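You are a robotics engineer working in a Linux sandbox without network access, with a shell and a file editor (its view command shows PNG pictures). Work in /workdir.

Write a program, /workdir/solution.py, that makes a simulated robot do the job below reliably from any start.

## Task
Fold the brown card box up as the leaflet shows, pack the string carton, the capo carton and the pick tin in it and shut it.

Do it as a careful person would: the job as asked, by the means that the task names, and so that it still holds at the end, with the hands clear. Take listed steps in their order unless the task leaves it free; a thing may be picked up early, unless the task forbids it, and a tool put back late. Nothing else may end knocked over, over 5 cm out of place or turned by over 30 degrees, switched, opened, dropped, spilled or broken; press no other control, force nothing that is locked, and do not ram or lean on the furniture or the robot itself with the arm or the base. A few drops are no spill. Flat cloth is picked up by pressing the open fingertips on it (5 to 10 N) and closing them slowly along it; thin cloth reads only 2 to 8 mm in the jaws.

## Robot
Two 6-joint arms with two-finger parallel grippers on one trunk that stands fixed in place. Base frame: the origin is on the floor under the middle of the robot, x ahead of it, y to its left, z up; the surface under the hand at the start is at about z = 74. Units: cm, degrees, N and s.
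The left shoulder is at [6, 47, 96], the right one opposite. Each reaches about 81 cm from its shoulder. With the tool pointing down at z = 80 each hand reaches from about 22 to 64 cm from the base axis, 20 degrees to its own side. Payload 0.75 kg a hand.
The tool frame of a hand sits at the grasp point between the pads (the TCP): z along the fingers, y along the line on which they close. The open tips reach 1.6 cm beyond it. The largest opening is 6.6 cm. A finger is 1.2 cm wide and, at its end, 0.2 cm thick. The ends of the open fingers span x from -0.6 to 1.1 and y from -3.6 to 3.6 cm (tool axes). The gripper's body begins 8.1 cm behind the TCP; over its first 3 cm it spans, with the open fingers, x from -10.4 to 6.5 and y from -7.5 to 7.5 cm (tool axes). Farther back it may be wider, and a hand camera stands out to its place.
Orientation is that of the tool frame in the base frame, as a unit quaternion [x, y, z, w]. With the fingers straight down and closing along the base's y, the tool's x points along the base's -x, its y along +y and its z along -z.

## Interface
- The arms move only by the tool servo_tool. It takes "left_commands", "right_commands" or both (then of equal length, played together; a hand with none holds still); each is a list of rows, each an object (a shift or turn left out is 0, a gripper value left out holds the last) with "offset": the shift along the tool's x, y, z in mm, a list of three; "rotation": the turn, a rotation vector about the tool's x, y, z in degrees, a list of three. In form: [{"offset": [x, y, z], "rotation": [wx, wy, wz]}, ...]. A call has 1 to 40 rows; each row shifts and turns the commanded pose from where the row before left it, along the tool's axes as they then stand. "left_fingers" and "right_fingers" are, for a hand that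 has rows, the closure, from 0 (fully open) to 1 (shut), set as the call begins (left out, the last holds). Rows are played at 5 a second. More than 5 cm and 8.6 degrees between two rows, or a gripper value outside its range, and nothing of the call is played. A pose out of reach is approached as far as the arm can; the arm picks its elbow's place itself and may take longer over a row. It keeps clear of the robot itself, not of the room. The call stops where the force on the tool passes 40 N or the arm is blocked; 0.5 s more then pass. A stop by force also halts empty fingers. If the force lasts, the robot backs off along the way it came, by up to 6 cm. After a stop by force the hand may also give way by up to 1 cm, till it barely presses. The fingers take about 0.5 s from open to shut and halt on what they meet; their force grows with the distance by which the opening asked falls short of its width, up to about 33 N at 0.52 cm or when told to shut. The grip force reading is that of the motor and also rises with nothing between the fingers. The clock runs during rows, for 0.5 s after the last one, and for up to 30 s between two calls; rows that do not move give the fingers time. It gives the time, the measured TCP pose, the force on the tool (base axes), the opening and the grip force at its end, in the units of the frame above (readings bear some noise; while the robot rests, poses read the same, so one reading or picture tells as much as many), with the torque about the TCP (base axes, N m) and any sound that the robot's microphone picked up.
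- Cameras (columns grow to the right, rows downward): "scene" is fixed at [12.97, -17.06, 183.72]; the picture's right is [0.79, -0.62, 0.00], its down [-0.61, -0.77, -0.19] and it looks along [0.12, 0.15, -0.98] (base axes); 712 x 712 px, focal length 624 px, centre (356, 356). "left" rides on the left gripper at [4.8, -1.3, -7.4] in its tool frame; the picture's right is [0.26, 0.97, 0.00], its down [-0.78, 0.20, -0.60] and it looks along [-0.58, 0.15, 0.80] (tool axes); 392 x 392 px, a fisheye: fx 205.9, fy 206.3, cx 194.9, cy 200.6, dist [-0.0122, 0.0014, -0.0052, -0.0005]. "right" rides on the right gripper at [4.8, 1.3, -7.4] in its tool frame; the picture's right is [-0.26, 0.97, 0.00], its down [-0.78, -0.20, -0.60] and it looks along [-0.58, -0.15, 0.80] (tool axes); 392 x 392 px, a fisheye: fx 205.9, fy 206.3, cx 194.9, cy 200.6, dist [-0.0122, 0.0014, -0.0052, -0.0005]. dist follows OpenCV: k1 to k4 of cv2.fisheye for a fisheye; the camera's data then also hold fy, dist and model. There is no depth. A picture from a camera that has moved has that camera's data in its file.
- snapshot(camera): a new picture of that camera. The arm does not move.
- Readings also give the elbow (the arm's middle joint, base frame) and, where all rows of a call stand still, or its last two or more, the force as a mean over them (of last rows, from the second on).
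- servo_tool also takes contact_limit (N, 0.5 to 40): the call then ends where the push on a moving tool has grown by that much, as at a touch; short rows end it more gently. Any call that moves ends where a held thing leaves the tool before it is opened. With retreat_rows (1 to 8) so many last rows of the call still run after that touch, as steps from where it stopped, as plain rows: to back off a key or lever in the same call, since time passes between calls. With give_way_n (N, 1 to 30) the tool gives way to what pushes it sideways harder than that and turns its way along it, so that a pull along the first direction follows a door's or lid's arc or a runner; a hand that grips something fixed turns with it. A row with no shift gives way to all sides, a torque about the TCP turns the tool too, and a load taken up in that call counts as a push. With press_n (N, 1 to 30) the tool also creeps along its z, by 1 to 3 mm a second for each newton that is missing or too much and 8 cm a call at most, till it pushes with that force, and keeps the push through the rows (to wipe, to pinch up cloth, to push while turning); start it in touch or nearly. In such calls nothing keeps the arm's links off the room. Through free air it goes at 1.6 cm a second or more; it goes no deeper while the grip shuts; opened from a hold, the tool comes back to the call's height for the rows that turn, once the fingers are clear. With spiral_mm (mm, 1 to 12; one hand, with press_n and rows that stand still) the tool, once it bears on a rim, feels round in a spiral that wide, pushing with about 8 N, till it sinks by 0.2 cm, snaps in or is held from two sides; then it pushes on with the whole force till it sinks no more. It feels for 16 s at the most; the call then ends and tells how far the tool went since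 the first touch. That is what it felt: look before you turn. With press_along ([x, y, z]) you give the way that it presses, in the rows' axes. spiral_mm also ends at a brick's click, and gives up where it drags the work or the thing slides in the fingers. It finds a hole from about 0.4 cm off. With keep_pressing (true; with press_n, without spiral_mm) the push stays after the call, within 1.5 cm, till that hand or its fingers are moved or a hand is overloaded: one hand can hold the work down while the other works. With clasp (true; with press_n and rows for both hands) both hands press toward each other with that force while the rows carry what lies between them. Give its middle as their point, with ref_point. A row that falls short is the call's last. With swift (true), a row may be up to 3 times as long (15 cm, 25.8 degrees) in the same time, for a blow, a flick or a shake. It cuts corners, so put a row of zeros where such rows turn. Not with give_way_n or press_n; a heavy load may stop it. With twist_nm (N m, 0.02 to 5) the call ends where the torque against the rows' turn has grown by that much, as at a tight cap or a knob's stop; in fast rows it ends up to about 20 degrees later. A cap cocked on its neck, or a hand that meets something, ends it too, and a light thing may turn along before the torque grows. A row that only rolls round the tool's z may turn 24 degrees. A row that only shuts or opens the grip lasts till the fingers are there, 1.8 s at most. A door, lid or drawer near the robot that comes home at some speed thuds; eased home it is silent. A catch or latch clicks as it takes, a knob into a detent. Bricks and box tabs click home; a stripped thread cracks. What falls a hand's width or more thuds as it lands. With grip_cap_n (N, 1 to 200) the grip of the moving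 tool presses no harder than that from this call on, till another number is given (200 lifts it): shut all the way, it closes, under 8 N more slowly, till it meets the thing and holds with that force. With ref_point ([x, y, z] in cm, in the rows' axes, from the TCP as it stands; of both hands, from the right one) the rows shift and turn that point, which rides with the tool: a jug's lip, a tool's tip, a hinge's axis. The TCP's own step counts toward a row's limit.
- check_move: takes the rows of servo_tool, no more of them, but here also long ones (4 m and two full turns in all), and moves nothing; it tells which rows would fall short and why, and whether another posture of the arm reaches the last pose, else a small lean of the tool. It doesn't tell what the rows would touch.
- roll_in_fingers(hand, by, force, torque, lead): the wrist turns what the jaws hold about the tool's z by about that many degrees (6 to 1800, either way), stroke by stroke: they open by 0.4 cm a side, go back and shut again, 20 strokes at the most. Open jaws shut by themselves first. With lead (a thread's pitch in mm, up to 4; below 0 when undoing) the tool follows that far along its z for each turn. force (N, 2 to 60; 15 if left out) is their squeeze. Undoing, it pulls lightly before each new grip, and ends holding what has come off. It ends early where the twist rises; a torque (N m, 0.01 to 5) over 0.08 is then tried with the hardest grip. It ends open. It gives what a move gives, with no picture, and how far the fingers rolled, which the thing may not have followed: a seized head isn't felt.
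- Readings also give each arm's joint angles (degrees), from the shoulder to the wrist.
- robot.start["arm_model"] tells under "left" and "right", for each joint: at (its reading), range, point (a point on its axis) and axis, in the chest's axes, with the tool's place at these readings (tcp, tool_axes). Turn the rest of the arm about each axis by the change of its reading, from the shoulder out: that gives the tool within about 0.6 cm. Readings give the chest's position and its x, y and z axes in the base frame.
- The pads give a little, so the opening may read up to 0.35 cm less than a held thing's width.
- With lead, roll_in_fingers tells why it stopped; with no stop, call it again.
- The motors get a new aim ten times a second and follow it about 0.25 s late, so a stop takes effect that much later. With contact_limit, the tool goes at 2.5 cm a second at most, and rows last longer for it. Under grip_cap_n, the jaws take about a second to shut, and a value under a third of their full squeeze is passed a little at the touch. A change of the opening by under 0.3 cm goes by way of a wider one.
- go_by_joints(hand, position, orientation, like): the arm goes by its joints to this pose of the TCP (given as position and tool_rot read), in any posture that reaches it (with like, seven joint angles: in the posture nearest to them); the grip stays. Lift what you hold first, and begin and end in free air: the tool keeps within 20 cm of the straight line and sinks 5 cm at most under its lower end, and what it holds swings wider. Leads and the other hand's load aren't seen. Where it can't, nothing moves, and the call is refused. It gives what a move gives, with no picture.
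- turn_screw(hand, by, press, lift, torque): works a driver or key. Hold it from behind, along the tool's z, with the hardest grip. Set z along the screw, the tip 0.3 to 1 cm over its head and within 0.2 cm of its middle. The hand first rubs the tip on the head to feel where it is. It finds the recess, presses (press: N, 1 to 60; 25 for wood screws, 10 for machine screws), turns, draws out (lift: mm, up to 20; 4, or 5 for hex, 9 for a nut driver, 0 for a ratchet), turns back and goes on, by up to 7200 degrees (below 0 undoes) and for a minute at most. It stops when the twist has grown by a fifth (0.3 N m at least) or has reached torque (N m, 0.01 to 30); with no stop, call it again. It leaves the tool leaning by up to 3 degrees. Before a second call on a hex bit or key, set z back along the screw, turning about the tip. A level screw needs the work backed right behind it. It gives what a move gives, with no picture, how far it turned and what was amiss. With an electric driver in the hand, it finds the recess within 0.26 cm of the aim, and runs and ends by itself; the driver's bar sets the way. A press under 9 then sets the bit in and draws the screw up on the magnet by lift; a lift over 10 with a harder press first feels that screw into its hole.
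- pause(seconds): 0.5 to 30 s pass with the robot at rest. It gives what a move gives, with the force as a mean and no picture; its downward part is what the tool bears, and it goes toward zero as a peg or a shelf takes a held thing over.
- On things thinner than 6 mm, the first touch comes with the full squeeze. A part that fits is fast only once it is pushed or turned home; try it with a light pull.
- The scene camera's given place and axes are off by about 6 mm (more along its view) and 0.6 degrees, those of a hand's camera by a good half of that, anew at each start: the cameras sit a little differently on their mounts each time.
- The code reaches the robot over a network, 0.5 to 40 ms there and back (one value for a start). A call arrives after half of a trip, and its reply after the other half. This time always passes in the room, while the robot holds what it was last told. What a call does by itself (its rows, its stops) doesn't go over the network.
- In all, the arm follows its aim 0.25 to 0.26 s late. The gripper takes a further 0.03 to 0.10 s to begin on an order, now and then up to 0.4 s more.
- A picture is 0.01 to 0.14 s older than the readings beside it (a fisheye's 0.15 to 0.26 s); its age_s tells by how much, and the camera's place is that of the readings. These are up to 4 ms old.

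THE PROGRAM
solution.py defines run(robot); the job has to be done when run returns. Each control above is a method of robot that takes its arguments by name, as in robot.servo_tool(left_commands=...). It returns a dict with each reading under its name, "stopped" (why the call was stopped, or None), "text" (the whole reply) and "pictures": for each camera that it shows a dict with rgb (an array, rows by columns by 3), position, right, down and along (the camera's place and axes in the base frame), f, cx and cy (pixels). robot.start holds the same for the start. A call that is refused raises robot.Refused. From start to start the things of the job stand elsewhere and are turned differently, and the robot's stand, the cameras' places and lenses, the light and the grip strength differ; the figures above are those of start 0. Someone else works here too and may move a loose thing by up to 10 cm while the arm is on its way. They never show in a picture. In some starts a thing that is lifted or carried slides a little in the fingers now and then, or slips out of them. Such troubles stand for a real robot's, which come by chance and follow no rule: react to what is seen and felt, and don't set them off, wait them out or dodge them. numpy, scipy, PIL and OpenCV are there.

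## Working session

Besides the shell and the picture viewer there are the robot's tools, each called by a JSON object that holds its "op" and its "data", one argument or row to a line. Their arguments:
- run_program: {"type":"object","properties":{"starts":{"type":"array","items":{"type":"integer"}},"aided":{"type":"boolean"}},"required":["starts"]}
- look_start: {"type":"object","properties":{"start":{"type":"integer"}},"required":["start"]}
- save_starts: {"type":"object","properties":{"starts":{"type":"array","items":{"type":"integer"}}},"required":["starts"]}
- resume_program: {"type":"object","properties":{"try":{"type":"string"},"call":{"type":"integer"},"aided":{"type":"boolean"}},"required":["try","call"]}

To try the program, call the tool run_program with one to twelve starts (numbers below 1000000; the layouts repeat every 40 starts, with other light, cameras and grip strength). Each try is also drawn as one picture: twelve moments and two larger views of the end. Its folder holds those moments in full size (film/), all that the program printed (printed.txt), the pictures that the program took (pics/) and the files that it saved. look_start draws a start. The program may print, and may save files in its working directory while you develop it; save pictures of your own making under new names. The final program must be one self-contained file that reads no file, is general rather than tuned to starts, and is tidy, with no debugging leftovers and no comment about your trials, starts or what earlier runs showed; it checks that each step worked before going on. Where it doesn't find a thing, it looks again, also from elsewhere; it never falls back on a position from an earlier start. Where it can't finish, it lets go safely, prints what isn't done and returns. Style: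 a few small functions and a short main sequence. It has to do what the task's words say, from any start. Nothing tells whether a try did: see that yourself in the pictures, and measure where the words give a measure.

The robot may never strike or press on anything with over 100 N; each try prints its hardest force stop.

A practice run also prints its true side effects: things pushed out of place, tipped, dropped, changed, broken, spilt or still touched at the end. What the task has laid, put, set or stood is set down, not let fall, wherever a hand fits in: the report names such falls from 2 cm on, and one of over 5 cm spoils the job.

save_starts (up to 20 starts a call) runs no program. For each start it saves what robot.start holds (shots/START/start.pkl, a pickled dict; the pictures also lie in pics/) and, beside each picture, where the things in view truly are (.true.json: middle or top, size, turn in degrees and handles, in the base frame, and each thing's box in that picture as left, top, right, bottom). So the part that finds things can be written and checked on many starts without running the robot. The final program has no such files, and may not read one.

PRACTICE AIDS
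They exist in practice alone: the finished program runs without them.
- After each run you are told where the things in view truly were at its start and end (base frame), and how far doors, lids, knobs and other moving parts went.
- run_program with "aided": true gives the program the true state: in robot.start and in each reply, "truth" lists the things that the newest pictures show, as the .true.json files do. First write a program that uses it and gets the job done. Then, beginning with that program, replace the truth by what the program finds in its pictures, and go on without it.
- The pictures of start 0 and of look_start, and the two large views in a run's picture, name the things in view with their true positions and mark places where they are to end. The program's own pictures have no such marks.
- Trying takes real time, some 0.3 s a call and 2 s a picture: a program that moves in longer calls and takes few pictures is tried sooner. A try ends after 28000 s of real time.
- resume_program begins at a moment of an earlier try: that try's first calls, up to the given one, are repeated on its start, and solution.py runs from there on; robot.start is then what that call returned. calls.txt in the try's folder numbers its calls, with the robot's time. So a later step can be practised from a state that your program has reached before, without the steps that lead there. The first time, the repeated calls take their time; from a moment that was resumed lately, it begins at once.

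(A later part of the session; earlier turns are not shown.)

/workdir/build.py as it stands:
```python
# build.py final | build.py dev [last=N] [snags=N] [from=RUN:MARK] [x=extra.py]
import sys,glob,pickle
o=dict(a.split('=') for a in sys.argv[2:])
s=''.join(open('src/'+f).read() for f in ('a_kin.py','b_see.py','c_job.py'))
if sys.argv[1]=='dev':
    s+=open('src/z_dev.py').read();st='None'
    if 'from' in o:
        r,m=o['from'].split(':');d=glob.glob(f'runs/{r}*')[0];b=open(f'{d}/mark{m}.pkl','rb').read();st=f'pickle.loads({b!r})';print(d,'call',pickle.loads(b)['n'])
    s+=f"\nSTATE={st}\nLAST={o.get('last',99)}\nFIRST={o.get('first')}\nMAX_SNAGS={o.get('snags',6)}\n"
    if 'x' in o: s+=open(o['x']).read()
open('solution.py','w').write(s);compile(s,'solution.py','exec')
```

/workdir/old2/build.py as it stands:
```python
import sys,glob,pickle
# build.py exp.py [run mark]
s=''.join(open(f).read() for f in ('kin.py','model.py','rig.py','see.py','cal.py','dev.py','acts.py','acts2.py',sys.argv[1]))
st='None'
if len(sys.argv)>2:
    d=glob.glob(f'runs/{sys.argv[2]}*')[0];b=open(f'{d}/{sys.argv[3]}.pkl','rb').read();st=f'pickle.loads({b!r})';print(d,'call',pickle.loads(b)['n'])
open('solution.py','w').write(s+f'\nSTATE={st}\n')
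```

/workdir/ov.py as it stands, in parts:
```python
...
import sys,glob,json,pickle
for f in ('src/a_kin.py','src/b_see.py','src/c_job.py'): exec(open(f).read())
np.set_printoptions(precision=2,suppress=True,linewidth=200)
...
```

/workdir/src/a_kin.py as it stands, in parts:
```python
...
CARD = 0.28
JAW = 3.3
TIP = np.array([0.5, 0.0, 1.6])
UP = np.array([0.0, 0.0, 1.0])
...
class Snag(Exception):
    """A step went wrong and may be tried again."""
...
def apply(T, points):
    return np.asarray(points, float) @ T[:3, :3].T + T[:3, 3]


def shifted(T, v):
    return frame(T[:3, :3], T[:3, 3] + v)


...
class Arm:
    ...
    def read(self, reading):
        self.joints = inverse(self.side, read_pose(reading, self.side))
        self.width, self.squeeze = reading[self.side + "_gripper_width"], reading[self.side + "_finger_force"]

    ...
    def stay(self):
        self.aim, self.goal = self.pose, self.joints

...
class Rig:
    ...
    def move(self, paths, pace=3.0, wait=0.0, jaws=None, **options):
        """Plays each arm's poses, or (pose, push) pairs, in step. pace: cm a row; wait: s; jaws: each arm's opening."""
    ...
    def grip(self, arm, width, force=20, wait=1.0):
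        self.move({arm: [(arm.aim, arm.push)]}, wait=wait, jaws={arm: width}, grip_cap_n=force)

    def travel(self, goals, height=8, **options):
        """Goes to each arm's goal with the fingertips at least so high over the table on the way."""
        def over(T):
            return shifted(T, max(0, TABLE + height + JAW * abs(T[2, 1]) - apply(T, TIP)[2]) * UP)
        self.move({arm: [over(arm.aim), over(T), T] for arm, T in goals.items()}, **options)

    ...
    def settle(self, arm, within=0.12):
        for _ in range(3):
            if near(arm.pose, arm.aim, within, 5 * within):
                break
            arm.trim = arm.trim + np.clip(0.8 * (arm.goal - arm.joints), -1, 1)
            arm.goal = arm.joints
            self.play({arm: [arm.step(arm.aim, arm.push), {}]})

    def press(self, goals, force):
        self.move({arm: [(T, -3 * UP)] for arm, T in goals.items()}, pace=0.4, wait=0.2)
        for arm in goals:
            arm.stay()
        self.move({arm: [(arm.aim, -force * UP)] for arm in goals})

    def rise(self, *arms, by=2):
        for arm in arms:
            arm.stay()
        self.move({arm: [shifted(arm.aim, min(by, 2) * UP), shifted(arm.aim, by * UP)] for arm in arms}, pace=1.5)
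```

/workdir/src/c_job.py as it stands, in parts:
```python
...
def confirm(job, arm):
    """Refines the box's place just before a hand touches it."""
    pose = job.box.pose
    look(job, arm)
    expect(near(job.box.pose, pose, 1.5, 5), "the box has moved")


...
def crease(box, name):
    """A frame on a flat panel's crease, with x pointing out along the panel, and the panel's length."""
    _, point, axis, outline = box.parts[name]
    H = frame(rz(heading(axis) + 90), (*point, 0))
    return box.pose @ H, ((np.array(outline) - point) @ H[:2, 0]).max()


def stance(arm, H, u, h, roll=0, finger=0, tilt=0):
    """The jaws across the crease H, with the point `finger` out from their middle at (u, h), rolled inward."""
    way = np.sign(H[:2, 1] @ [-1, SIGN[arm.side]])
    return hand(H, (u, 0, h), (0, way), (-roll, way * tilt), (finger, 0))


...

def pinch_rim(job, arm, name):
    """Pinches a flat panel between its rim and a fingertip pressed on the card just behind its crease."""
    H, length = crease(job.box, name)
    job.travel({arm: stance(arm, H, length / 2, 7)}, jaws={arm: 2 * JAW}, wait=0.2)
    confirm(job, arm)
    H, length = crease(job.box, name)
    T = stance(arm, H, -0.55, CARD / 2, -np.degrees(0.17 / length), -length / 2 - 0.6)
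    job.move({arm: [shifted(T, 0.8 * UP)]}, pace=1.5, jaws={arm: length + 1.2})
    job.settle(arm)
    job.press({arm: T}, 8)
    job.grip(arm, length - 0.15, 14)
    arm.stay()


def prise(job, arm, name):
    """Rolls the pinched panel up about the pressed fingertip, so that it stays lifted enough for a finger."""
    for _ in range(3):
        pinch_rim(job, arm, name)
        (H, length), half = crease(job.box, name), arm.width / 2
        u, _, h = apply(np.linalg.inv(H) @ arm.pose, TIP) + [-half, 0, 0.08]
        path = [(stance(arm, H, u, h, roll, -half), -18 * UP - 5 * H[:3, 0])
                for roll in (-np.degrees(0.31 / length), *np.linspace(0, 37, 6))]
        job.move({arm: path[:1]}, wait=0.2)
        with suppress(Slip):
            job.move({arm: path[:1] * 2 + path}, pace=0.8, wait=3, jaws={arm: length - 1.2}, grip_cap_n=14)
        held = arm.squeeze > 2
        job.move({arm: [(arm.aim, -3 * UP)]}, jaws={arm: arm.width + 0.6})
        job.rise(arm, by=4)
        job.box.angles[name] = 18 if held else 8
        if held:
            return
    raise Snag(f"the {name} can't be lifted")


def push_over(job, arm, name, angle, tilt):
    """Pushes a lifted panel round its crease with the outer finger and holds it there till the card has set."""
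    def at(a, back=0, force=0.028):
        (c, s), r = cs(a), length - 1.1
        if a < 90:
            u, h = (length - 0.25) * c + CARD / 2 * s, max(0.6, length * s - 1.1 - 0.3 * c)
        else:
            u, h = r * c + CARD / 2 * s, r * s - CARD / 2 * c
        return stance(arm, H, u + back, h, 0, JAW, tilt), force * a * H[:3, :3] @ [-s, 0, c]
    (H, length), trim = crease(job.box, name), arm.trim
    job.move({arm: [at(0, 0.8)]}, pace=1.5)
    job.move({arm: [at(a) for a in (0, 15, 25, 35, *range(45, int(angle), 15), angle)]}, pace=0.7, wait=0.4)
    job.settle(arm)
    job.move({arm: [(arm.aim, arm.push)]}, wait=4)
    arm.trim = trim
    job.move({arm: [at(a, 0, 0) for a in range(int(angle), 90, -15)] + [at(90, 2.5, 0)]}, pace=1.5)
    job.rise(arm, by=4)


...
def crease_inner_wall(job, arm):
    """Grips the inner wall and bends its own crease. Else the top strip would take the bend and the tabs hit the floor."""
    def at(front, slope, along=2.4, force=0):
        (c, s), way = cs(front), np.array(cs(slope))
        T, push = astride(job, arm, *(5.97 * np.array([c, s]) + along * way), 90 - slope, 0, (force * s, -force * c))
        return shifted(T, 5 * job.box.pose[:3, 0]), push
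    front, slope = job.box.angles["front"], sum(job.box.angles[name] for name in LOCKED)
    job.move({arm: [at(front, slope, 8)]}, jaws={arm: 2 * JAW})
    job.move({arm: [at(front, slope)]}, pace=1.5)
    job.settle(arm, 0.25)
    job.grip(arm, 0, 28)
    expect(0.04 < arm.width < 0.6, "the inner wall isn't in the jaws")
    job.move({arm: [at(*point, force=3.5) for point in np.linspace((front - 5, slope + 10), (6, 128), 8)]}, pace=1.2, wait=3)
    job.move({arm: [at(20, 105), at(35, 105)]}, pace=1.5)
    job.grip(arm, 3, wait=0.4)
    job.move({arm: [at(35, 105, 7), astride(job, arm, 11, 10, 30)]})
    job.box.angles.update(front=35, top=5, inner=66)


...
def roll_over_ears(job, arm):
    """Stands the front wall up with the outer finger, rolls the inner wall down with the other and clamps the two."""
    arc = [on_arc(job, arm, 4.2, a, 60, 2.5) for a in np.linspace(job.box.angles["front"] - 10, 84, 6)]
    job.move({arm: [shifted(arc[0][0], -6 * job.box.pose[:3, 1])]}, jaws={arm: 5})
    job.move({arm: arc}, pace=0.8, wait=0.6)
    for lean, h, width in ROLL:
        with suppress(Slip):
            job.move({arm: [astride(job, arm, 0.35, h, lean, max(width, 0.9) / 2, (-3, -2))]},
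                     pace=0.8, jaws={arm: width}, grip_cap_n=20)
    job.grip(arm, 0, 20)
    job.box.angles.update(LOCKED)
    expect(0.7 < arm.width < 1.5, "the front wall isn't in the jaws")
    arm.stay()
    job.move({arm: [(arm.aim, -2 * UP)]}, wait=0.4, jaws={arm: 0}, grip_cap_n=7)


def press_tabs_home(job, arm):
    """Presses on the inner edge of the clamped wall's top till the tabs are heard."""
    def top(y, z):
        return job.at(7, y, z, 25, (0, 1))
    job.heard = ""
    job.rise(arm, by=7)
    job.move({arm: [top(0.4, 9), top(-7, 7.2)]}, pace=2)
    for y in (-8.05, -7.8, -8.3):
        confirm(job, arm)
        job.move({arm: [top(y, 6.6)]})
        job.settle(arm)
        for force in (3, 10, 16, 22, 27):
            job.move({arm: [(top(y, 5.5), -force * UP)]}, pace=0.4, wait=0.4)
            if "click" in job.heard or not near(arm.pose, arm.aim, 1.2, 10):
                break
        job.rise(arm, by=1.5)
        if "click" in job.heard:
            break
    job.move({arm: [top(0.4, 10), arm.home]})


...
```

```bash
cd /workdir; python3 - <<'E'
import re
s=open('src/c_job.py').read()
a=s.index('def pinch_rim'); b=s.index('def push_over')
new='''def pinch_rim(job, arm, name):
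    """Pinches a flat panel between its rim and a fingertip pressed on the card behind its crease; gives the opening."""
    H, length = crease(job.box, name)
    job.travel({arm: stance(arm, H, length / 2, 7)}, jaws={arm: 2 * JAW}, wait=0.2)
    confirm(job, arm)
    (H, length), width = crease(job.box, name), min(length + 1.5, 6.55)
    T = stance(arm, H, length + 0.55 - width, CARD / 2, -np.degrees(0.2 / width), -width / 2)
    job.move({arm: [shifted(T, 0.8 * UP)]}, pace=1.5, jaws={arm: width})
    job.settle(arm)
    job.press({arm: T}, 8)
    job.grip(arm, width - 1, 14)
    arm.stay()
    return width - 1


def prise(job, arm, name):
    """Rolls the pinched panel up about the pressed fingertip, so that it stays lifted enough for a finger."""
    def rolled(*rolls):
        return [(stance(arm, H, u, h, roll, -half), -22 * UP - 5 * H[:3, 0]) for roll in rolls]
    for _ in range(3):
        width = pinch_rim(job, arm, name)
        H, half = crease(job.box, name)[0], arm.width / 2
        u, _, h = apply(np.linalg.inv(H) @ arm.pose, TIP) + [-half, 0, 0.08]
        job.move({arm: rolled(-3.5)}, wait=0.2)
        with suppress(Slip):
            job.move({arm: rolled(-3.5, -3.5, -3.5, 0, 6, 12, 18)}, pace=0.8, jaws={arm: width - 0.55}, grip_cap_n=14)
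            job.move({arm: rolled(18, 25, 31, 37)}, pace=0.8, wait=3, jaws={arm: width - 1.2}, grip_cap_n=14)
        held = arm.squeeze > 2
        job.move({arm: [(arm.aim, -3 * UP)]}, jaws={arm: arm.width + 0.6})
        job.rise(arm, by=4)
        job.box.angles[name] = 18 if held else 8
        if held:
            return
    raise Snag(f"the {name} can't be lifted")


'''
s=s[:a]+new+s[b:]
s=s.replace("job.move({arm: [(arm.aim, -2 * UP)]}, wait=0.4, jaws={arm: 0}, grip_cap_n=7)","job.move({arm: [(arm.aim, -11 * UP)]}, wait=0.4, jaws={arm: 0}, grip_cap_n=7)")
s=s.replace("for force in (3, 10, 16, 22, 27):","for force in (3, 12, 19, 25, 30):")
s=s.replace("(6, 128), 8)","(6, 123), 8)")
open('src/c_job.py','w').write(s)
E
python3 build.py dev snags=5
```

```text
(no output)
```

{"op": "run_program", "data": {
  "starts": [32,1],
  "aided": true
}}

```text
start 32: the program ran to its end; ended at 1262 s after 617 calls; force stops 3, the hardest at 42 N; side effects: order box roll is still touched; order box flap is still touched; picture: runs/064_start32/film.png
truly, at the start (base frame, cm): brown card box middle [35.5, 6.3, 74.1], turned 168.0 degrees; string carton middle [36.6, -40.9, 74.8], turned -72.0 degrees; brown card box inside top [35.5, 6.1, 74.3], turned 168.0 degrees; capo carton middle [50.9, -27.3, 74.8], turned -43.0 degrees; pick tin middle [30.6, 34.7, 74.8], turned -61.0 degrees; brown card box front wall middle [37.8, 17.4, 74.1], turned to -0.0 degrees (shut 90.0, open 0.0); brown card box right side middle [23.5, 8.8, 74.1], turned to 0.0 degrees (shut 90.0, open 0.0); brown card box wall top middle [38.4, 20.3, 74.1], turned to -0.0 degrees (shut 90.0, open 0.0); brown card box right front ear middle [25.8, 19.8, 74.1], turned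 to -0.0 degrees (shut 90.0, open 0.0); brown card box back wall middle [33.2, -4.8, 74.1], turned to -0.0 degrees (shut 90.0, open 0.0); brown card box left side middle [47.6, 3.8, 74.1], turned to 0.0 degrees (shut 90.0, open 0.0); brown card box inner wall middle [39.0, 23.2, 74.1], turned to -0.0 degrees (shut 90.0, open 0.0); brown card box lid middle [31.0, -15.4, 74.1], turned to 0.0 degrees (shut 90.0, open 0.0); brown card box left front ear middle [49.8, 14.8, 74.1], turned to -0.0 degrees (shut 90.0, open 0.0); brown card box right lid wing middle [19.9, -13.5, 74.1], turned to 0.0 degrees (shut 90.0, open 0.0); brown card box right back ear middle [21.2, -2.3, 74.1], turned to 0.0 degrees (shut 90.0, open 0.0)
truly, at the end (base frame, cm): brown card box middle [31.9, 45.0, 74.1], turned -168.0 degrees; string carton middle [30.0, 40.5, 75.1], turned 13.0 degrees; brown card box inside top [31.9, 44.8, 74.3], turned -168.0 degrees; capo carton middle [29.7, 45.1, 75.1], turned 13.0 degrees; pick tin middle [37.0, 46.9, 75.1], turned -50.0 degrees; brown card box wall top middle [30.1, 53.0, 79.5], turned to 76.5 degrees (shut 90.0, open 0.0); brown card box front wall middle [30.0, 53.4, 76.8], turned to 90.5 degrees (shut 90.0, open 0.0); brown card box inner wall middle [30.2, 52.7, 77.0], turned to 102.5 degrees (shut 90.0, open 0.0); brown card box lid flap middle [37.4, 20.1, 87.7], turned to 55.5 degrees (shut 90.0, open 0.0); brown card box right front ear middle [23.5, 51.6, 76.9], turned to 90.4 degrees (shut 90.0, open 0.0); brown card box lid middle [36.2, 25.6, 79.9], turned to 41.7 degrees (shut 90.0, open 0.0); brown card box right lid wing middle [26.9, 24.7, 81.7], turned to 89.9 degrees (shut 90.0, open 0.0); brown card box right side middle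 [22.4, 42.9, 76.8], turned to 88.8 degrees (shut 90.0, open 0.0); brown card box left side middle [41.3, 47.1, 76.8], turned to 88.8 degrees (shut 90.0, open 0.0); brown card box right back ear middle [27.1, 35.3, 76.9], turned to 88.0 degrees (shut 90.0, open 0.0); brown card box left back ear middle [40.3, 38.2, 76.9], turned to 87.7 degrees (shut 90.0, open 0.0)
truly, parts that move: brown card box front wall turns from 90 (shut) to 0 (open) degrees: -0 at the start, -1.5 to 90.5 on the way, 90.5 at the end; brown card box right side turns from 90 (shut) to 0 (open) degrees: 0 at the start, 0 to 147.5 on the way, 88.8 at the end; brown card box wall top turns from 90 (shut) to 0 (open) degrees: -0 at the start, -0.2 to 81.4 on the way, 76.5 at the end; brown card box right front ear turns from 90 (shut) to 0 (open) degrees: -0 at the start, -29.9 to 152.1 on the way, 90.4 at the end; brown card box back wall turns from 90 (shut) to 0 (open) degrees: -0 at the start, -1.8 to 22.4 on the way, 4 at the end; brown card box left side turns from 90 (shut) to 0 (open) degrees: 0 at the start, 0 to 147.5 on the way, 88.8 at the end; brown card box inner wall turns from 90 (shut) to 0 (open) degrees: -0 at the start, -0.3 to 131.8 on the way, 102.5 at the end; brown card box lid turns from 90 (shut) to 0 (open) degrees: 0 at the start, -0.7 to 91.2 on the way, 41.7 at the end

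start 1: the program ran to its end; ended at 1051 s after 549 calls; force stops 0; side effects: string carton was let fall 4 cm into its place; picture: runs/064_start1/film.png
truly, at the start (base frame, cm): brown card box middle [41.7, 3.3, 74.1], turned 157.0 degrees; string carton middle [35.3, -41.7, 74.8], turned 155.0 degrees; brown card box inside top [41.7, 3.2, 74.3], turned 157.0 degrees; capo carton middle [63.2, -30.3, 74.8], turned -77.0 degrees; pick tin middle [44.2, 36.2, 74.8], turned -19.0 degrees; brown card box lid flap middle [29.2, -26.6, 74.1], turned to 0.0 degrees (shut 90.0, open 0.0); brown card box lid middle [33.2, -17.1, 74.1], turned to 0.0 degrees (shut 90.0, open 0.0); brown card box left lid wing middle [43.4, -21.7, 74.1], turned to 0.0 degrees (shut 90.0, open 0.0); brown card box right side middle [30.4, 8.1, 74.1], turned to 0.0 degrees (shut 90.0, open 0.0); brown card box right lid wing middle [22.7, -13.0, 74.1], turned to 0.0 degrees (shut 90.0, open 0.0); brown card box back wall middle [37.4, -7.1, 74.1], turned to -0.0 degrees (shut 90.0, open 0.0); brown card box right back ear middle [26.0, -2.3, 74.1], turned to 0.0 degrees (shut 90.0, open 0.0); brown card box left back ear middle [48.7, -11.8, 74.1], turned to 0.0 degrees (shut 90.0, open 0.0); brown card box right front ear middle [34.8, 18.5, 74.1], turned to -0.0 degrees (shut 90.0, open 0.0); brown card box front wall middle [46.1, 13.8, 74.1], turned to -0.0 degrees (shut 90.0, open 0.0); brown card box wall top middle [47.3, 16.5, 74.1], turned to -0.0 degrees (shut 90.0, open 0.0)
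truly, at the end (base frame, cm): brown card box middle [37.9, 1.5, 74.1], turned -173.0 degrees; string carton middle [35.3, -1.9, 75.1], turned -173.0 degrees; brown card box inside top [37.9, 1.3, 74.3], turned -173.0 degrees; capo carton middle [63.2, -30.3, 74.8], turned -77.0 degrees; pick tin middle [38.4, 41.3, 74.8], turned -19.0 degrees; brown card box right lid wing middle [31.7, -22.0, 76.2], turned to 93.1 degrees (shut 90.0, open 0.0); brown card box lid flap middle [41.8, -29.5, 76.2], turned to 65.1 degrees (shut 90.0, open 0.0); brown card box wall top middle [36.8, 9.8, 79.5], turned to 78.2 degrees (shut 90.0, open 0.0); brown card box lid middle [40.6, -20.5, 74.2], turned to -0.0 degrees (shut 90.0, open 0.0); brown card box front wall middle [36.8, 10.1, 76.8], turned to 89.6 degrees (shut 90.0, open 0.0); brown card box right back ear middle [32.3, -7.9, 76.8], turned to 84.1 degrees (shut 90.0, open 0.0); brown card box inner wall middle [36.9, 9.4, 77.0], turned to 100.8 degrees (shut 90.0, open 0.0); brown card box left lid wing middle [49.5, -19.7, 76.2], turned to 98.7 degrees (shut 90.0, open 0.0); brown card box back wall middle [39.3, -9.8, 74.1], turned to 0.0 degrees (shut 90.0, open 0.0); brown card box left back ear middle [45.7, -6.0, 76.9], turned to 88.4 degrees (shut 90.0, open 0.0); brown card box right side middle [28.3, 0.3, 76.8], turned to 89.9 degrees (shut 90.0, open 0.0)
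truly, parts that move: brown card box lid flap turns from 90 (shut) to 0 (open) degrees: 0 at the start, 0 to 114.4 on the way, 65.1 at the end; brown card box lid turns from 90 (shut) to 0 (open) degrees: 0 at the start, -0.2 to 0.2 on the way, -0 at the end; brown card box left lid wing turns from 90 (shut) to 0 (open) degrees: 0 at the start, 0 to 167.2 on the way, 98.7 at the end; brown card box right side turns from 90 (shut) to 0 (open) degrees: 0 at the start, 0 to 153.1 on the way, 89.9 at the end; brown card box right lid wing turns from 90 (shut) to 0 (open) degrees: 0 at the start, 0 to 161.7 on the way, 93.1 at the end; brown card box back wall turns from 90 (shut) to 0 (open) degrees: -0 at the start, -1.7 to 0.2 on the way, 0 at the end; brown card box right back ear turns from 90 (shut) to 0 (open) degrees: 0 at the start, -52.3 to 152 on the way, 84.1 at the end; brown card box left back ear turns from 90 (shut) to 0 (open) degrees: 0 at the start, -29.8 to 151.4 on the way, 88.4 at the end
```

```bash
cd /workdir; ./B 2
```

```text
== runs/064_start1
DONE 0 calibrate call 52 t106 real91
[-0.35 -0.06 -0.16  3.38 -1.89 -1.73] [ 0.04  0.36 -0.07] [-0.51 -0.43  0.6   0.12  0.25  3.13] [ 0.03 -0.2   0.01]
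DONE 1 make_room call 74 t137 real117
133 LOOK gauge:997 n=474 moved[-0.37 -0.08  0.99] err[ 0.2  -0.46 -0.52] fs 87.1/86.2 cpu2.1 
DONE 2 fold_up far side call 133 t235 real220
183 LOOK gauge:997 n=492 moved[-0.36 -0.25 -0.15] err[ 0.13 -0.52 -0.87] ns 90.3/89.4 cpu2.2 
DONE 3 fold_up near side call 183 t326 real304
DONE 4 fold_ears front call 215 t407 real380
DONE 5 fold_ears back call 246 t482 real452
249 LOOK close_front:1125 n=482 moved[ 0.02 -0.   -0.05] err[ 0.23 -0.56 -1.07] front -1.6/0.0 top 0.0/-0.1 inner 0.1/0.1 cpu3.1 
276 LOOK close_front:1134 n=417 moved[ 0.02  0.01 -0.14] err[ 0.14 -0.5  -1.05] front 32.2/34.8 top -0.1/1.4 inner 26.0/17.9 cpu4.8 
  ! 308 heard: click, click
315 LOOK close_front:1143 n=470 moved[ 0.02  0.1  -0.44] err[ 0.2  -0.52 -0.41] front 87.9/89.6 top 79.5/78.6 inner 100.0/100.4 cpu2.6 
DONE 6 close_front call 315 t626 real592
359 LOOK gauge:997 n=549 moved[ 0.04  0.09 -0.88] err[ 0.2  -0.62 -0.37] fw 99.8/98.9 cpu2.5 
DONE 7 fold_up far wing call 359 t721 real671
410 LOOK gauge:997 n=582 moved[-0.22  0.31  0.31] err[ 0.04 -0.6  -0.19] nw 94.5/93.1 cpu2.7 
DONE 8 fold_up near wing call 410 t825 real775
444 LOOK gauge:997 n=587 moved[-0.12  0.25 -0.17] err[ 0.07 -0.55 -0.24] flap 65.3/65.1 cpu3.1 
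DONE 9 fold_up flap call 444 t900 real838
  SNAG 461 Snag("the string carton isn't in the box") ['pack:879', 'expect:31']
  SNAG 481 Snag("the string carton isn't in the box") ['pack:879', 'expect:31']
  SNAG 502 Snag("the string carton isn't in the box") ['pack:879', 'expect:31']
  SNAG 525 Snag("the string carton isn't in the box") ['pack:879', 'expect:31']
  ! 541 stopped in row 5 (right hand): the held thing left the tool; the commanded pose is now the measured one
  SNAG 541 Slip('stopped in row 5 (right hand): the held thing left the tool; the commanded pose is now the measured one') ['pack:877', 'put:832', 'travel:296']
UNFINISHED stopped in row 5 (right hand): the held thing left the tool; the commanded pose is now the measured one
END flap=65 fw=99 ns=90 nw=93 nbe=84 fbe=88 nfe=90 front=90 top=78 inner=101 fs=89 ffe=90
== runs/064_start32
DONE 0 calibrate call 52 t105 real96
[ 0.66  0.01  0.16 -0.55 -0.15  0.6 ] [-0.04 -0.01  0.04] [-0.42 -0.15  0.4   0.37  1.56  0.95] [-0.02 -0.03  0.08]
DONE 1 make_room call 63 t131 real115
  ! 90 stopped in row 6 (left hand): the force on the tool passed its limit at 40 N (the readings are from after the stop); the commanded pose is now the measured one
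  SNAG 90 Snag('stopped in row 6 (left hand): the force on the tool passed its limit at 40 N (the readings are from after the stop); the commanded pose is now t ['fold_up:977', 'prise:931', 'move:287'
134 LOOK gauge:997 n=503 moved[-0.35 -0.1   0.92] err[-0.47 -0.28 -0.19] fs 87.5/86.2 cpu2.3 
DONE 2 fold_up far side call 134 t265 real237
182 LOOK gauge:997 n=519 moved[-0.28 -0.2  -0.19] err[-0.51 -0.35 -0.18] ns 86.9/86.5 cpu1.8 
DONE 3 fold_up near side call 182 t354 real317
DONE 4 fold_ears front call 214 t430 real389
DONE 5 fold_ears back call 246 t503 real460
249 LOOK close_front:1125 n=429 moved[ 0.  0. -0.] err[-0.45 -0.3  -0.33] front 0.2/0.0 top -0.3/-0.1 inner -0.3/0.1 cpu2.8 
277 LOOK close_front:1134 n=318 moved[ 0.03  0.03 -0.03] err[-0.54 -0.38 -0.67] front 34.0/35.4 top -0.1/1.4 inner 22.3/16.5 cpu4.3 
  ! 310 heard: click, click
317 LOOK close_front:1143 n=362 moved[ 0.01  0.06 -0.18] err[-0.48 -0.39 -0.93] front 91.4/89.5 top 80.1/79.8 inner 100.0/99.3 cpu3.3 
DONE 6 close_front call 317 t640 real592
360 LOOK gauge:997 n=506 moved[-0.05  0.24 -0.49] err[-0.63 -0.31  0.02] fw 97.7/96.8 cpu2.9 
DONE 7 fold_up far wing call 360 t740 real678
423 LOOK gauge:997 n=597 moved[-0.2   0.38  0.16] err[-0.55 -0.32 -0.12] nw 95.0/93.9 cpu2.9 
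DONE 8 fold_up near wing call 423 t867 real805
459 LOOK gauge:997 n=633 moved[-0.19  0.25 -0.3 ] err[-0.47 -0.43 -0.29] flap 67.3/65.8 cpu2.9 
DONE 9 fold_up flap call 459 t941 real866
DONE 10 pack string carton call 485 t991 real910
  SNAG 495 Snag("the capo carton isn't in the hand") ['pack:876', 'pick:828', 'expect:31']
DONE 11 pack capo carton call 518 t1041 real950
DONE 12 pack pick tin call 545 t1087 real1001
548 LOOK raise_lid:1172 n=429 moved[-0.01  0.88  0.6 ] err[-0.48 -0.46  0.58] back -3.7/0.0 lid -0.3/-0.0 cpu5.6 
571 LOOK raise_lid:1185 n=277 moved[-1.    7.86  1.82] err[ 0.18 -4.79 -0.28] back 43.4/6.7 lid 0.4/37.7 cpu8.9 
DONE 13 raise_lid call 571 t1156 real1082
571 LOOK shut_lid:1220 n=367 moved[-0.5   3.82 -0.23] err[-0.33 -0.97 -0.51] back 12.1/6.7 lid 32.3/37.7 cpu6.6 
  ! 572 stopped in row 13 (left hand): the force on the tool passed its limit at 42 N (the readings are from after the stop); the commanded pose is now the measured one
  SNAG 572 Snag('stopped in row 13 (left hand): the force on the tool passed its limit at 42 N (the readings are from after the stop); the commanded pose is now  ['shut_lid:1221', 'tuck_flap:1197', 'm
584 LOOK shut_lid:1220 n=358 moved[-0.6  12.15  3.58] err[-0.32 -0.43 -0.93] back 3.2/3.4 lid 28.9/28.4 cpu7.5 
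  SNAG 587 Snag('the box has moved') ['shut_lid:1221', 'tuck_flap:1198', 'confirm:648']
600 LOOK shut_lid:1220 n=436 moved[-1.1   0.97  0.03] err[-0.32 -0.03 -0.83] back 3.1/5.1 lid 31.9/36.5 cpu6.2 
  SNAG 603 Snag('the box has moved') ['shut_lid:1221', 'tuck_flap:1198', 'confirm:648']
615 LOOK shut_lid:1220 n=568 moved[ 0.09 -0.23  0.23] err[-0.23  0.1  -0.73] back 1.6/4.0 lid 31.0/35.7 cpu6.0 
  ! 616 right hand out of reach, approached as far as the arm can: row 19 (row 19: joint 2 at its end (1 is at the shoulder); short by 2.0 cm and 0.0 degrees)
  ! 616 stopped in row 20 (left hand): the force on the tool passed its limit at 40 N (the readings are from after the stop); the commanded pose is now the measured one
  SNAG 616 Snag('stopped in row 20 (left hand): the force on the tool passed its limit at 40 N (the readings are from after the stop); the commanded pose is now  ['shut_lid:1221', 'tuck_flap:1197', 'm
UNFINISHED dev: too many snags
END front=90 ns=89 top=76 nfe=90 back=4 fs=89 inner=102 lid=42 ffe=90 nw=90 nbe=88 flap=56 fw=96 fbe=88
```

View /workdir/runs/064_start32/film.png

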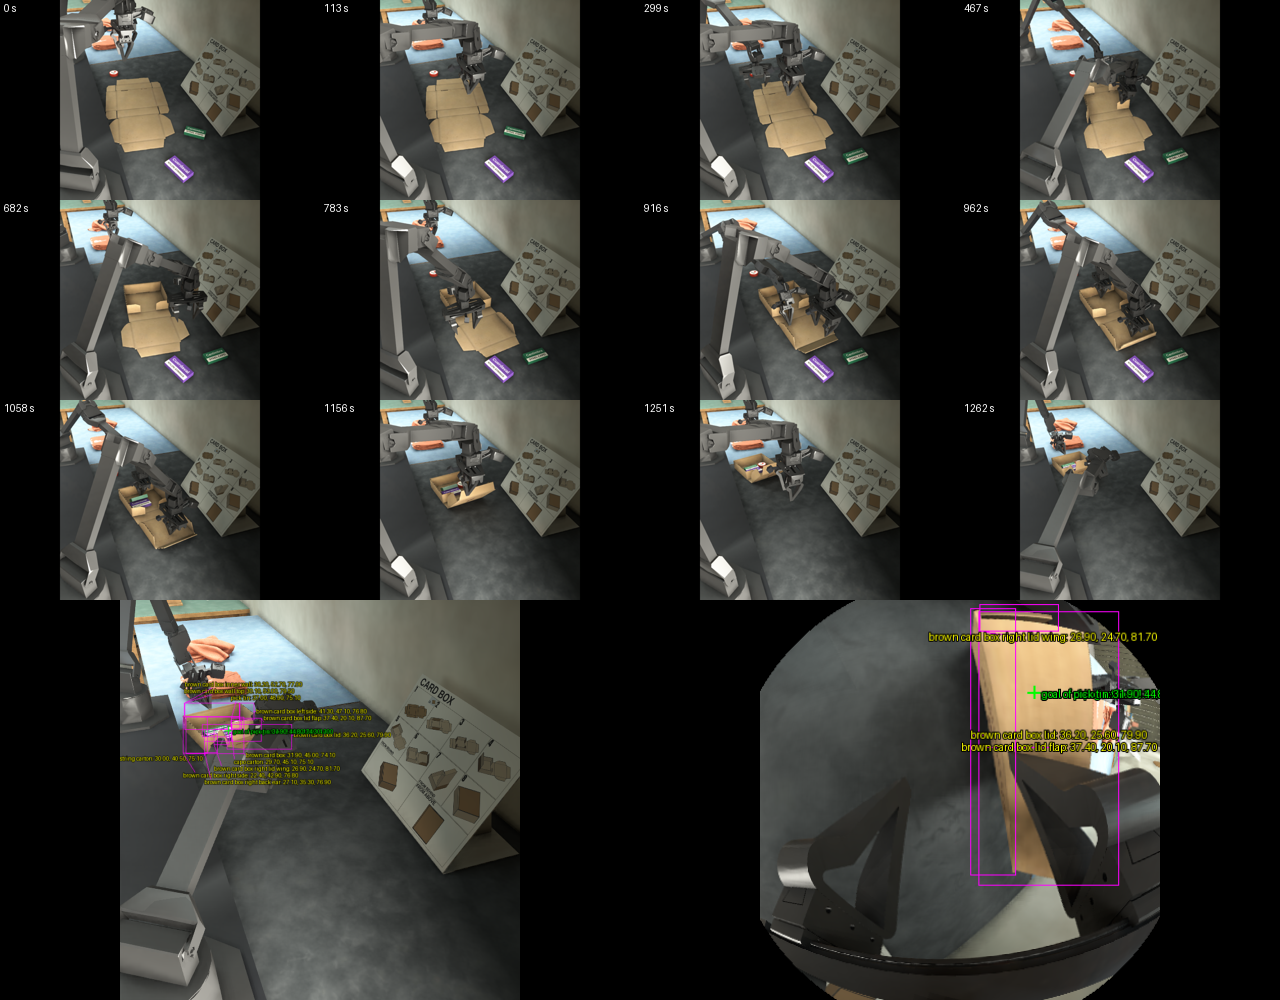

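```bash
cd /workdir; ./L 064_start32 13 | cut -c1-200; ./L 064_start32 2 | grep -B8 -A3 SNAG | cut -c1-200
```

```text
--- 13 raise_lid
546 withdraw:605 L[5.19 -30.  23.83][5.84 -24.09 23.84] e[0.3  0.19 -0.02] F[-4 6 2] w5.95/0  
548 LOOK raise_lid:1172 n=429 moved[-0.01  0.88  0.6 ] err[-0.48 -0.46  0.58] back -3.7/0.0 lid -0.3/-0.0 cpu5.6 
549 hold:900 L[0.26 -8.78 6.36] e[0.27 -0.32 -0.13] F[0 -1 3] w0.00/16  
550 settle:313 L[-0.01 -8.25 6.59] e[-0.01 0.2  0.09] F[4 -6 2] w0.00/16  
551 press:316 L[-0.19 -8.05 5.78] e[-0.18 0.39 0.28] F[2 -4 8] w0.00/16  
552 press:319 L[-0.21 -8.01 5.76] e[-0.02 0.03 -0.02] F[3 -5 14] w0.00/16  
554 LOOK raise_lid:1174 n=608 moved[-0.05  0.01 -0.67] err[-0.53 -0.45 -0.1 ] cpu2.2 
555 lift_by_wing:1155 R[11.13 24.14 6.26][7.13 24.13 6.29] e[-0.06 0.12 0.07] F[-1 0 4] w4.00/0  
556 settle:313 R[11.22 23.93 6.22][7.22 23.93 6.22] e[0.02 -0.06 0.02] F[0 -1 2] w4.00/0  
557 lift_by_wing:1157 R[11.18 24.05 2.08][7.18 24.09 2.07] e[-0.02 0.07 -0.13] F[1 1 3] w4.00/0  
558 lift_by_wing:1158 R[9.17 24.1  1.96] e[-0.03 0.09 -0.24] F[3 1 1] w0.24/20  nw=90
559 lift_by_wing:1160 R[8.93 13.14 14.59] e[-0.31 0.46 -0.21] F[6 12 0] w0.20/20  back=22 lid=53 nw=91 nbe=81 box(38.7,1.5,186,5) stri[36.  -1.1 76.1]y6t5 capo[36.3  2.7 76.9]y6t44 pick[43.8  4.1 75.7
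560 lift_by_wing:1161 R[9.21 21.21 8.35] e[0.01 -0.45 0.03] F[-5 -6 -2] w0.20/20  back=8 lid=27 nw=89 box(38.7,1.6,186,0) stri[36.  -1.1 75.2]y6 capo[36.3  2.6 76.2]y6t39 pick[43.8  4.  75.2]y-56
561 lift_by_wing:1162 R[10.46 21.46 8.28][7.95 21.47 8.27] e[-0.  -0.2 -0.05] F[-3 -4 -3] w2.51/0  back=5 lid=22
562 lift_by_wing:1163 R[-0.06 34.91 18.76][-0.08 37.08 17.5] e[-0.07 -0.  0.13] F[7 0 -1] w2.51/0  
563 raise_lid:1177 R[-0.16 33.95 1.03] e[-0.16 -0.05 -0.17] F[5 -1 4] w0.01/16  
565 raise_lid:1178 R[-0.33 4.25 8.57] e[-0.32 0.04 -0.06] F[4 5 2] w0.01/16  back=11 lid=59 nbe=89 flap=43 box(36.9,14.0,188,0) stri[34.6 10.5 75.1]y10 capo[34.6 14.6 76. ]y10t30 pick[42.1 16.2 75.1]y
566 raise_lid:1180 R[0.14 23.95 12.09] e[0.14 -0.05 0.09] F[-6 -3 -4] w0.01/16  back=7 lid=38 flap=44 box(36.8,14.0,188,0)
567 rise:324 L[0.14 -8.48 5.46] e[0.12 -0.12 -0.02] F[0 -1 -3] w0.00/16  
568 raise_lid:1182 L[0.11 -13.88  9.19] e[0.12 0.12 0.19] F[-5 5 -2] w0.00/16  
569 withdraw:605 L[5.06 -26.39 23.99] e[-0.21 -0.06 0.14] F[0 -1 -3] w0.00/16 R[10.95 27.26 23.87] e[0.09 -0.11 0.] F[-1 1 -4] w0.01/16  
571 LOOK raise_lid:1185 n=277 moved[-1.    7.86  1.82] err[ 0.18 -4.79 -0.28] back 43.4/6.7 lid 0.4/37.7 cpu8.9 
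DONE 13 raise_lid call 571 t1156 real1082
84 settle:313 L[-15.55 -5.51  0.75][-9.01 -5.52 0.99] e[-0.01 -0.01 0.03] F[-4 5 -3] w6.55/0  
85 press:316 L[-15.49 -5.61 -0.11][-8.93 -5.62 0.13] e[0.06 -0.11 -0.03] F[-3 2 10] w6.56/0  
86 press:319 L[-15.46 -5.63 -0.16][-8.91 -5.62 0.12] e[0.01 -0.02 -0.03] F[6 -4 16] w6.56/0  
87 pinch_rim:915 L[-15.1  -5.64 -0.14][-9.14 -5.63 0.13] e[0.07 -0.02 -0.02] F[1 0 16] w5.97/7   box(35.5,3.1,174,0)
88 prise:928 L[-15.1  -5.61 -0.19][-9.47 -5.58 0.11] e[-0.16 -0.09 0.07] F[-3 -1 29] w5.64/1  
89 prise:930 L[-14.52 -5.73  1.78][-9.43 -5.66 0.17] e[-0.02 -0.2 -0.01] F[-13  5 19] w5.34/6  fs=22 box(35.3,3.0,175,0)
  ! 90 stopped in row 6 (left hand): the force on the tool passed its limit at 40 N (the readings are from after the stop); the commanded pose is now the measured one
90 prise:931 L[-14.13 -5.73  2.92][-9.66 -5.61 0.53] e[0. 0. 0.] F[4 -4 1] w5.07/0  fs=9 box(35.0,3.0,175,0)
  SNAG 90 Snag('stopped in row 6 (left hand): the force on the tool passed its limit at 40 N (the readings are from after the stop); the commanded pose is now t ['fold_up:977', 'prise:931', 'move:287'
91 back_off:1240 L[-14.78 -5.78  3.34][-9.05 -5.63 0.27] e[-0.02 -0.03 0.08] F[0 0 1] w6.50/0  
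92 back_off:1245 L[-13.75 -5.98  6.35][-7.93 -5.85 3.3] e[0.12 -0.19 -0.74] F[-6 6 -3] w6.57/0  
93 back_off:1245 L[-12.7  -6.21  9.29][-6.85 -6.11 6.32] e[0.12 -0.26 -0.79] F[-5 4 -4] w6.57/0  
```

```bash
cd /workdir; ./L 064_start1 10 | cut -c1-200 | head -24; ./L 064_start1 10 | cut -c1-200 | tail -14; ./L 064_start32 11 | cut -c1-200 | head -14; cat old*/e29.py 2>/dev/null | head -60; ls old old2
```

```text
--- 10 pack string carton
445 withdraw:605 R[10.58 23.65 23.97][11.41 30.19 23.96] e[-0.19 0.2  0.11] F[-8 -3 0] w6.59/0  
447 LOOK shift_box:775 n=566 moved[ 0.02 -0.01 -0.22] err[ 0.08 -0.56 -0.47] cpu1.6 
446 locate string carton scene False
447 locate string carton left False
448 locate string carton right True [ 35.31 -42.63  74.85] 156 err [ 0.01 -0.93] 1
449 pick:822 R[5.87 40.04 8.42][9.22 45.72 8.4] e[-0.06 -0.  0.05] F[0 -1 3] w6.59/0  
450 locate string carton right True [ 35.05 -42.15  74.85] 155 err [-0.25 -0.45] 0
451 pick:824 R[5.99 39.69 2.95][9.46 45.29 2.99] e[-0.08 0.11 0.11] F[-2 0 3] w6.59/0  
452 settle:313 R[6.03 39.56 2.74][9.55 45.13 2.72] e[-0.01 -0.02 -0.13] F[-2 0 1] w6.59/0  
453 settle:313 R[6.31 39.53 2.75][9.75 45.15 2.76] e[0.21 -0.04 -0.11] F[0 1 -4] w6.59/0  
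454 settle:313 R[5.9 39.52 3.][9.33 45.15 2.97] e[-0.18 -0.04 0.13] F[2 2 -4] w6.59/0  
455 pick:826 R[5.92 39.61 0.55][9.37 45.23 0.54] e[-0.15 0.04 0.19] F[-2 1 4] w6.59/0  
456 pick:827 R[6.46 40.33 0.38][9.02 44.47 0.37] e[-0.06 0.02 0.02] F[-4 1 4] w4.87/16  
457 put:832 R[2.99 0.66 7.21][2.99 5.53 7.2] e[-0.01 0.1  0.07] F[6 6 1] w4.87/16   stri[35.2 -2.1 81.7]y-173
458 put:834 R[2.8 0.43 1.][2.79 5.3 0.98] e[-0.19 -0.13 0.35] F[-2 -1 2] w4.87/16   stri[35.4 -1.9 75.5]y-173t1
459 put:836 R[2.84 0.04 0.81][2.83 5.81 0.78] e[-0.15 -0.07 0.16] F[-3 -2 1] w5.77/0   stri[35.3 -1.9 75.1]y-173
460 rise:324 R[2.72 -0.12 10.16][2.7  5.65 10.11] e[-0.12 -0.15 0.34] F[-1 -1 -3] w5.77/0  
  SNAG 461 Snag("the string carton isn't in the box") ['pack:879', 'expect:31']
462 back_off:1240 L[5.47 -27.21 23.23] e[0.2 -0.13 -0.32] F[-5 6 1] w0.00/12  
463 back_off:1240 R[2.67 -0.65 10.67][2.63 5.92 10.57] e[-0.04 -0.15 0.41] F[0 0 -4] w6.57/0  
464 back_off:1248 L[5.18 -27.01 23.52] e[0.22 -0.12 -0.34] F[4 -6 -2] w0.00/12  
466 back_off:1248 R[10.65 23.37 24.24][11.41 29.89 24.18] e[-0.06 -0.1  0.36] F[-5 -6 0] w6.57/0  
469 LOOK shift_box:775 n=599 moved[-0.02  0.03  0.04] err[ 0.07 -0.53 -0.42] cpu1.6 
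537 settle:313 R[2.86 -0.19 2.66][2.79 6.39 2.69] e[-0.05 0.06 -0.18] F[-8 -8 -2] w6.58/0  
538 settle:313 R[2.89 -0.2  2.79][2.86 6.38 2.81] e[-0.  0.06 -0.06] F[-7 -6 -4] w6.58/0  
539 pick:826 R[2.97 -0.37 0.43][2.99 6.21 0.4] e[0.1 -0.1  0.05] F[0 0 2] w6.58/0  
540 pick:827 R[3.03 0.52 0.23][3.04 5.39 0.22] e[0.15 -0.07 -0.13] F[-1 -1 4] w4.87/16  
  ! 541 stopped in row 5 (right hand): the held thing left the tool; the commanded pose is now the measured one
541 put:832 R[3.02 1.85 7.31][3.02 3.77 7.3] e[0. 0. 0.] F[0 0 0] w1.92/0  
  SNAG 541 Slip('stopped in row 5 (right hand): the held thing left the tool; the commanded pose is now the measured one') ['pack:877', 'put:832', 'travel:296']
542 back_off:1240 L[4.84 -26.74 23.98] e[-0.  -0.01 -0.] F[1 0 -1] w0.00/12  
543 back_off:1240 R[3.09 2.86 7.32] e[-0.  -0.01 0.01] F[2 1 0] w0.00/18  
544 back_off:1245 R[3.18 2.93 11.02] e[0.08 0.06 -0.31] F[0 0 -5] w0.00/18  
545 back_off:1248 L[5.  -26.95 23.74] e[0.05 -0.1 -0.12] F[-1 2 1] w0.00/12  
547 back_off:1248 R[11.11 26.8 24.01] e[0.  -0.02 0.15] F[-5 -4 1] w0.00/18  
UNFINISHED stopped in row 5 (right hand): the held thing left the tool; the commanded pose is now the measured one
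END flap=65 fw=99 ns=90 nw=93 nbe=84 fbe=88 nfe=90 front=90 top=78 inner=101 fs=89 ffe=90
--- 11 pack capo carton
486 withdraw:605 R[9.92 23.26 24.49][10.45 29.02 24.48] e[-0.5 -0.49 0.62] F[-5 -5 1] w5.78/0  
488 LOOK shift_box:775 n=446 moved[ 0.03 -0.66 -0.03] err[-0.51 -0.39 -0.26] cpu1.7 
487 locate capo carton scene True [ 50.91 -41.48  74.85] 0 err [-0.79 -0.58] 0
489 pick:822 R[-9.43 39.12 8.43][-8.78 45.66 8.42] e[-0.38 -0.08 0.07] F[7 0 1] w6.57/0  
490 locate capo carton right True [ 50.9  -41.2   74.85] 0 err [-0.8 -0.3] 0
491 pick:824 R[-9.37 38.8  2.93][-8.76 45.34 2.94] e[-0.33 -0.13 0.07] F[0 1 2] w6.57/0   capo[ 48.  -37.1  74.8]y1
492 settle:313 R[-9.19 38.84 2.88][-8.56 45.38 2.9] e[-0.14 -0.09 0.03] F[-8 -1 -4] w6.57/0   capo[ 46.  -35.   74.8]y1
493 settle:313 R[-9.04 38.85 2.87][-8.34 45.38 2.83] e[0.04 -0.07 -0.01] F[-9 0 -4] w6.57/0  
494 pick:826 R[-8.91 38.89 0.41][-8.22 45.42 0.38] e[0.17 -0.02 0.04] F[-1 -1 2] w6.57/0  
495 pick:827 R[-8.47 42.15 0.22] e[0.26 -0.03 -0.14] F[-1 -1 1] w0.00/4  
  SNAG 495 Snag("the capo carton isn't in the hand") ['pack:876', 'pick:828', 'expect:31']
496 back_off:1240 L[5.5 -28.19 23.85] e[0.12 -0.11 0.04] F[-4 5 2] w0.00/15  
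497 back_off:1240 R[-8.24 42.23 0.05] e[0.2  0.07 -0.16] F[-2 0 2] w0.00/4  
def run(robot):
    g=Dev(robot,STATE);L,R=g.L,g.R;g.snap();g.show('start',L,R)
    B=g.B
    def corner(y,z=7.0,f=0): return hand(B,(0,y,z),(1,0),(0,42),(0,-2.8)),-f*UP
    def left(y,z,f=0): return hand(B,(0,y,z),(1,0),(0,-55)),B[:3,:3]@[0,f,0]
    g.move({L:[left(-11,2.5),left(-9,2.5)]},pace=1)
    g.move({R:[hand(B,(0,15,9),(1,0),(0,50))]});g.move({R:[corner(14)]},grip={R:closure(5.6)},grip_cap_n=200);g.snap();g.show('back',R)
    g.move({R:[corner(7),corner(4.5,7,1.5)]},pace=1);g.settle(R);g.snap();g.show('low',L,R)
    g.move({L:[left(-13,3.5),left(-13.5,9.2)]});g.snap();g.show('up',L,R)
    for p in ((-9.3,9.2),(-8,8.8,2),(-7,8.5,3),(-6.2,8.4,3)):
        g.move({L:[left(*p)]},pace=1);g.snap();g.show(f'flap {p}',L,R)
    for z,p in ((6.6,(-6.5,7.3,3)),(6.15,(-7.1,6.3,3))):
        g.move({R:[corner(4.4,z,2)],L:[left(*p)]},pace=0.7);g.snap();g.show('in',L,R)
    g.move({L:[left(-11,8)]},pace=1);g.snap();g.show('off',L,R)
    def top(z,f=0): return hand(B,(0,-6,z),(1,0),(0,-35)),-f*UP
    g.move({L:[left(-11,11),top(11)]})
    for z,f in ((7,1),(6,2),(5.45,3),(5.45,7)):
        g.move({L:[top(z,f)]},pace=0.5);g.snap();g.show(f'push {z}',L)
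    g.move({R:[corner(8,9)]},wait=30);g.snap();g.show('held',L)
    rise(g,L,by=6);g.snap();g.show('free',L);g.move({L:[rest(L)],R:[rest(R)]},wait=30);g.snap();g.show('end');log(g.ang)
    robot.pause(seconds=30);g.snap();log(g.ang)
old:
dev.py
e2.py
e3.py
e4.py
e5.py
e6.py
e7.py
e8.py
kin.py
t1.py
t10.py
t2.py
t3.py
t4.py
t5.py
t6.py
t7.py
t8.py
t9.py

old2:
acts.py
acts2.py
build.py
cal.py
dev.py
e10.py
e11.py
e12.py
e13.py
e14.py
e15.py
e16.py
e17.py
e18.py
e19.py
e20.py
e21.py
e22.py
e23.py
e24.py
e25.py
e26.py
e27.py
e28.py
e29.py
e9.py
kin.py
model.py
rig.py
see.py
t4.py
t5.py
t6.py
t7.py
t8.py
t9.py
```

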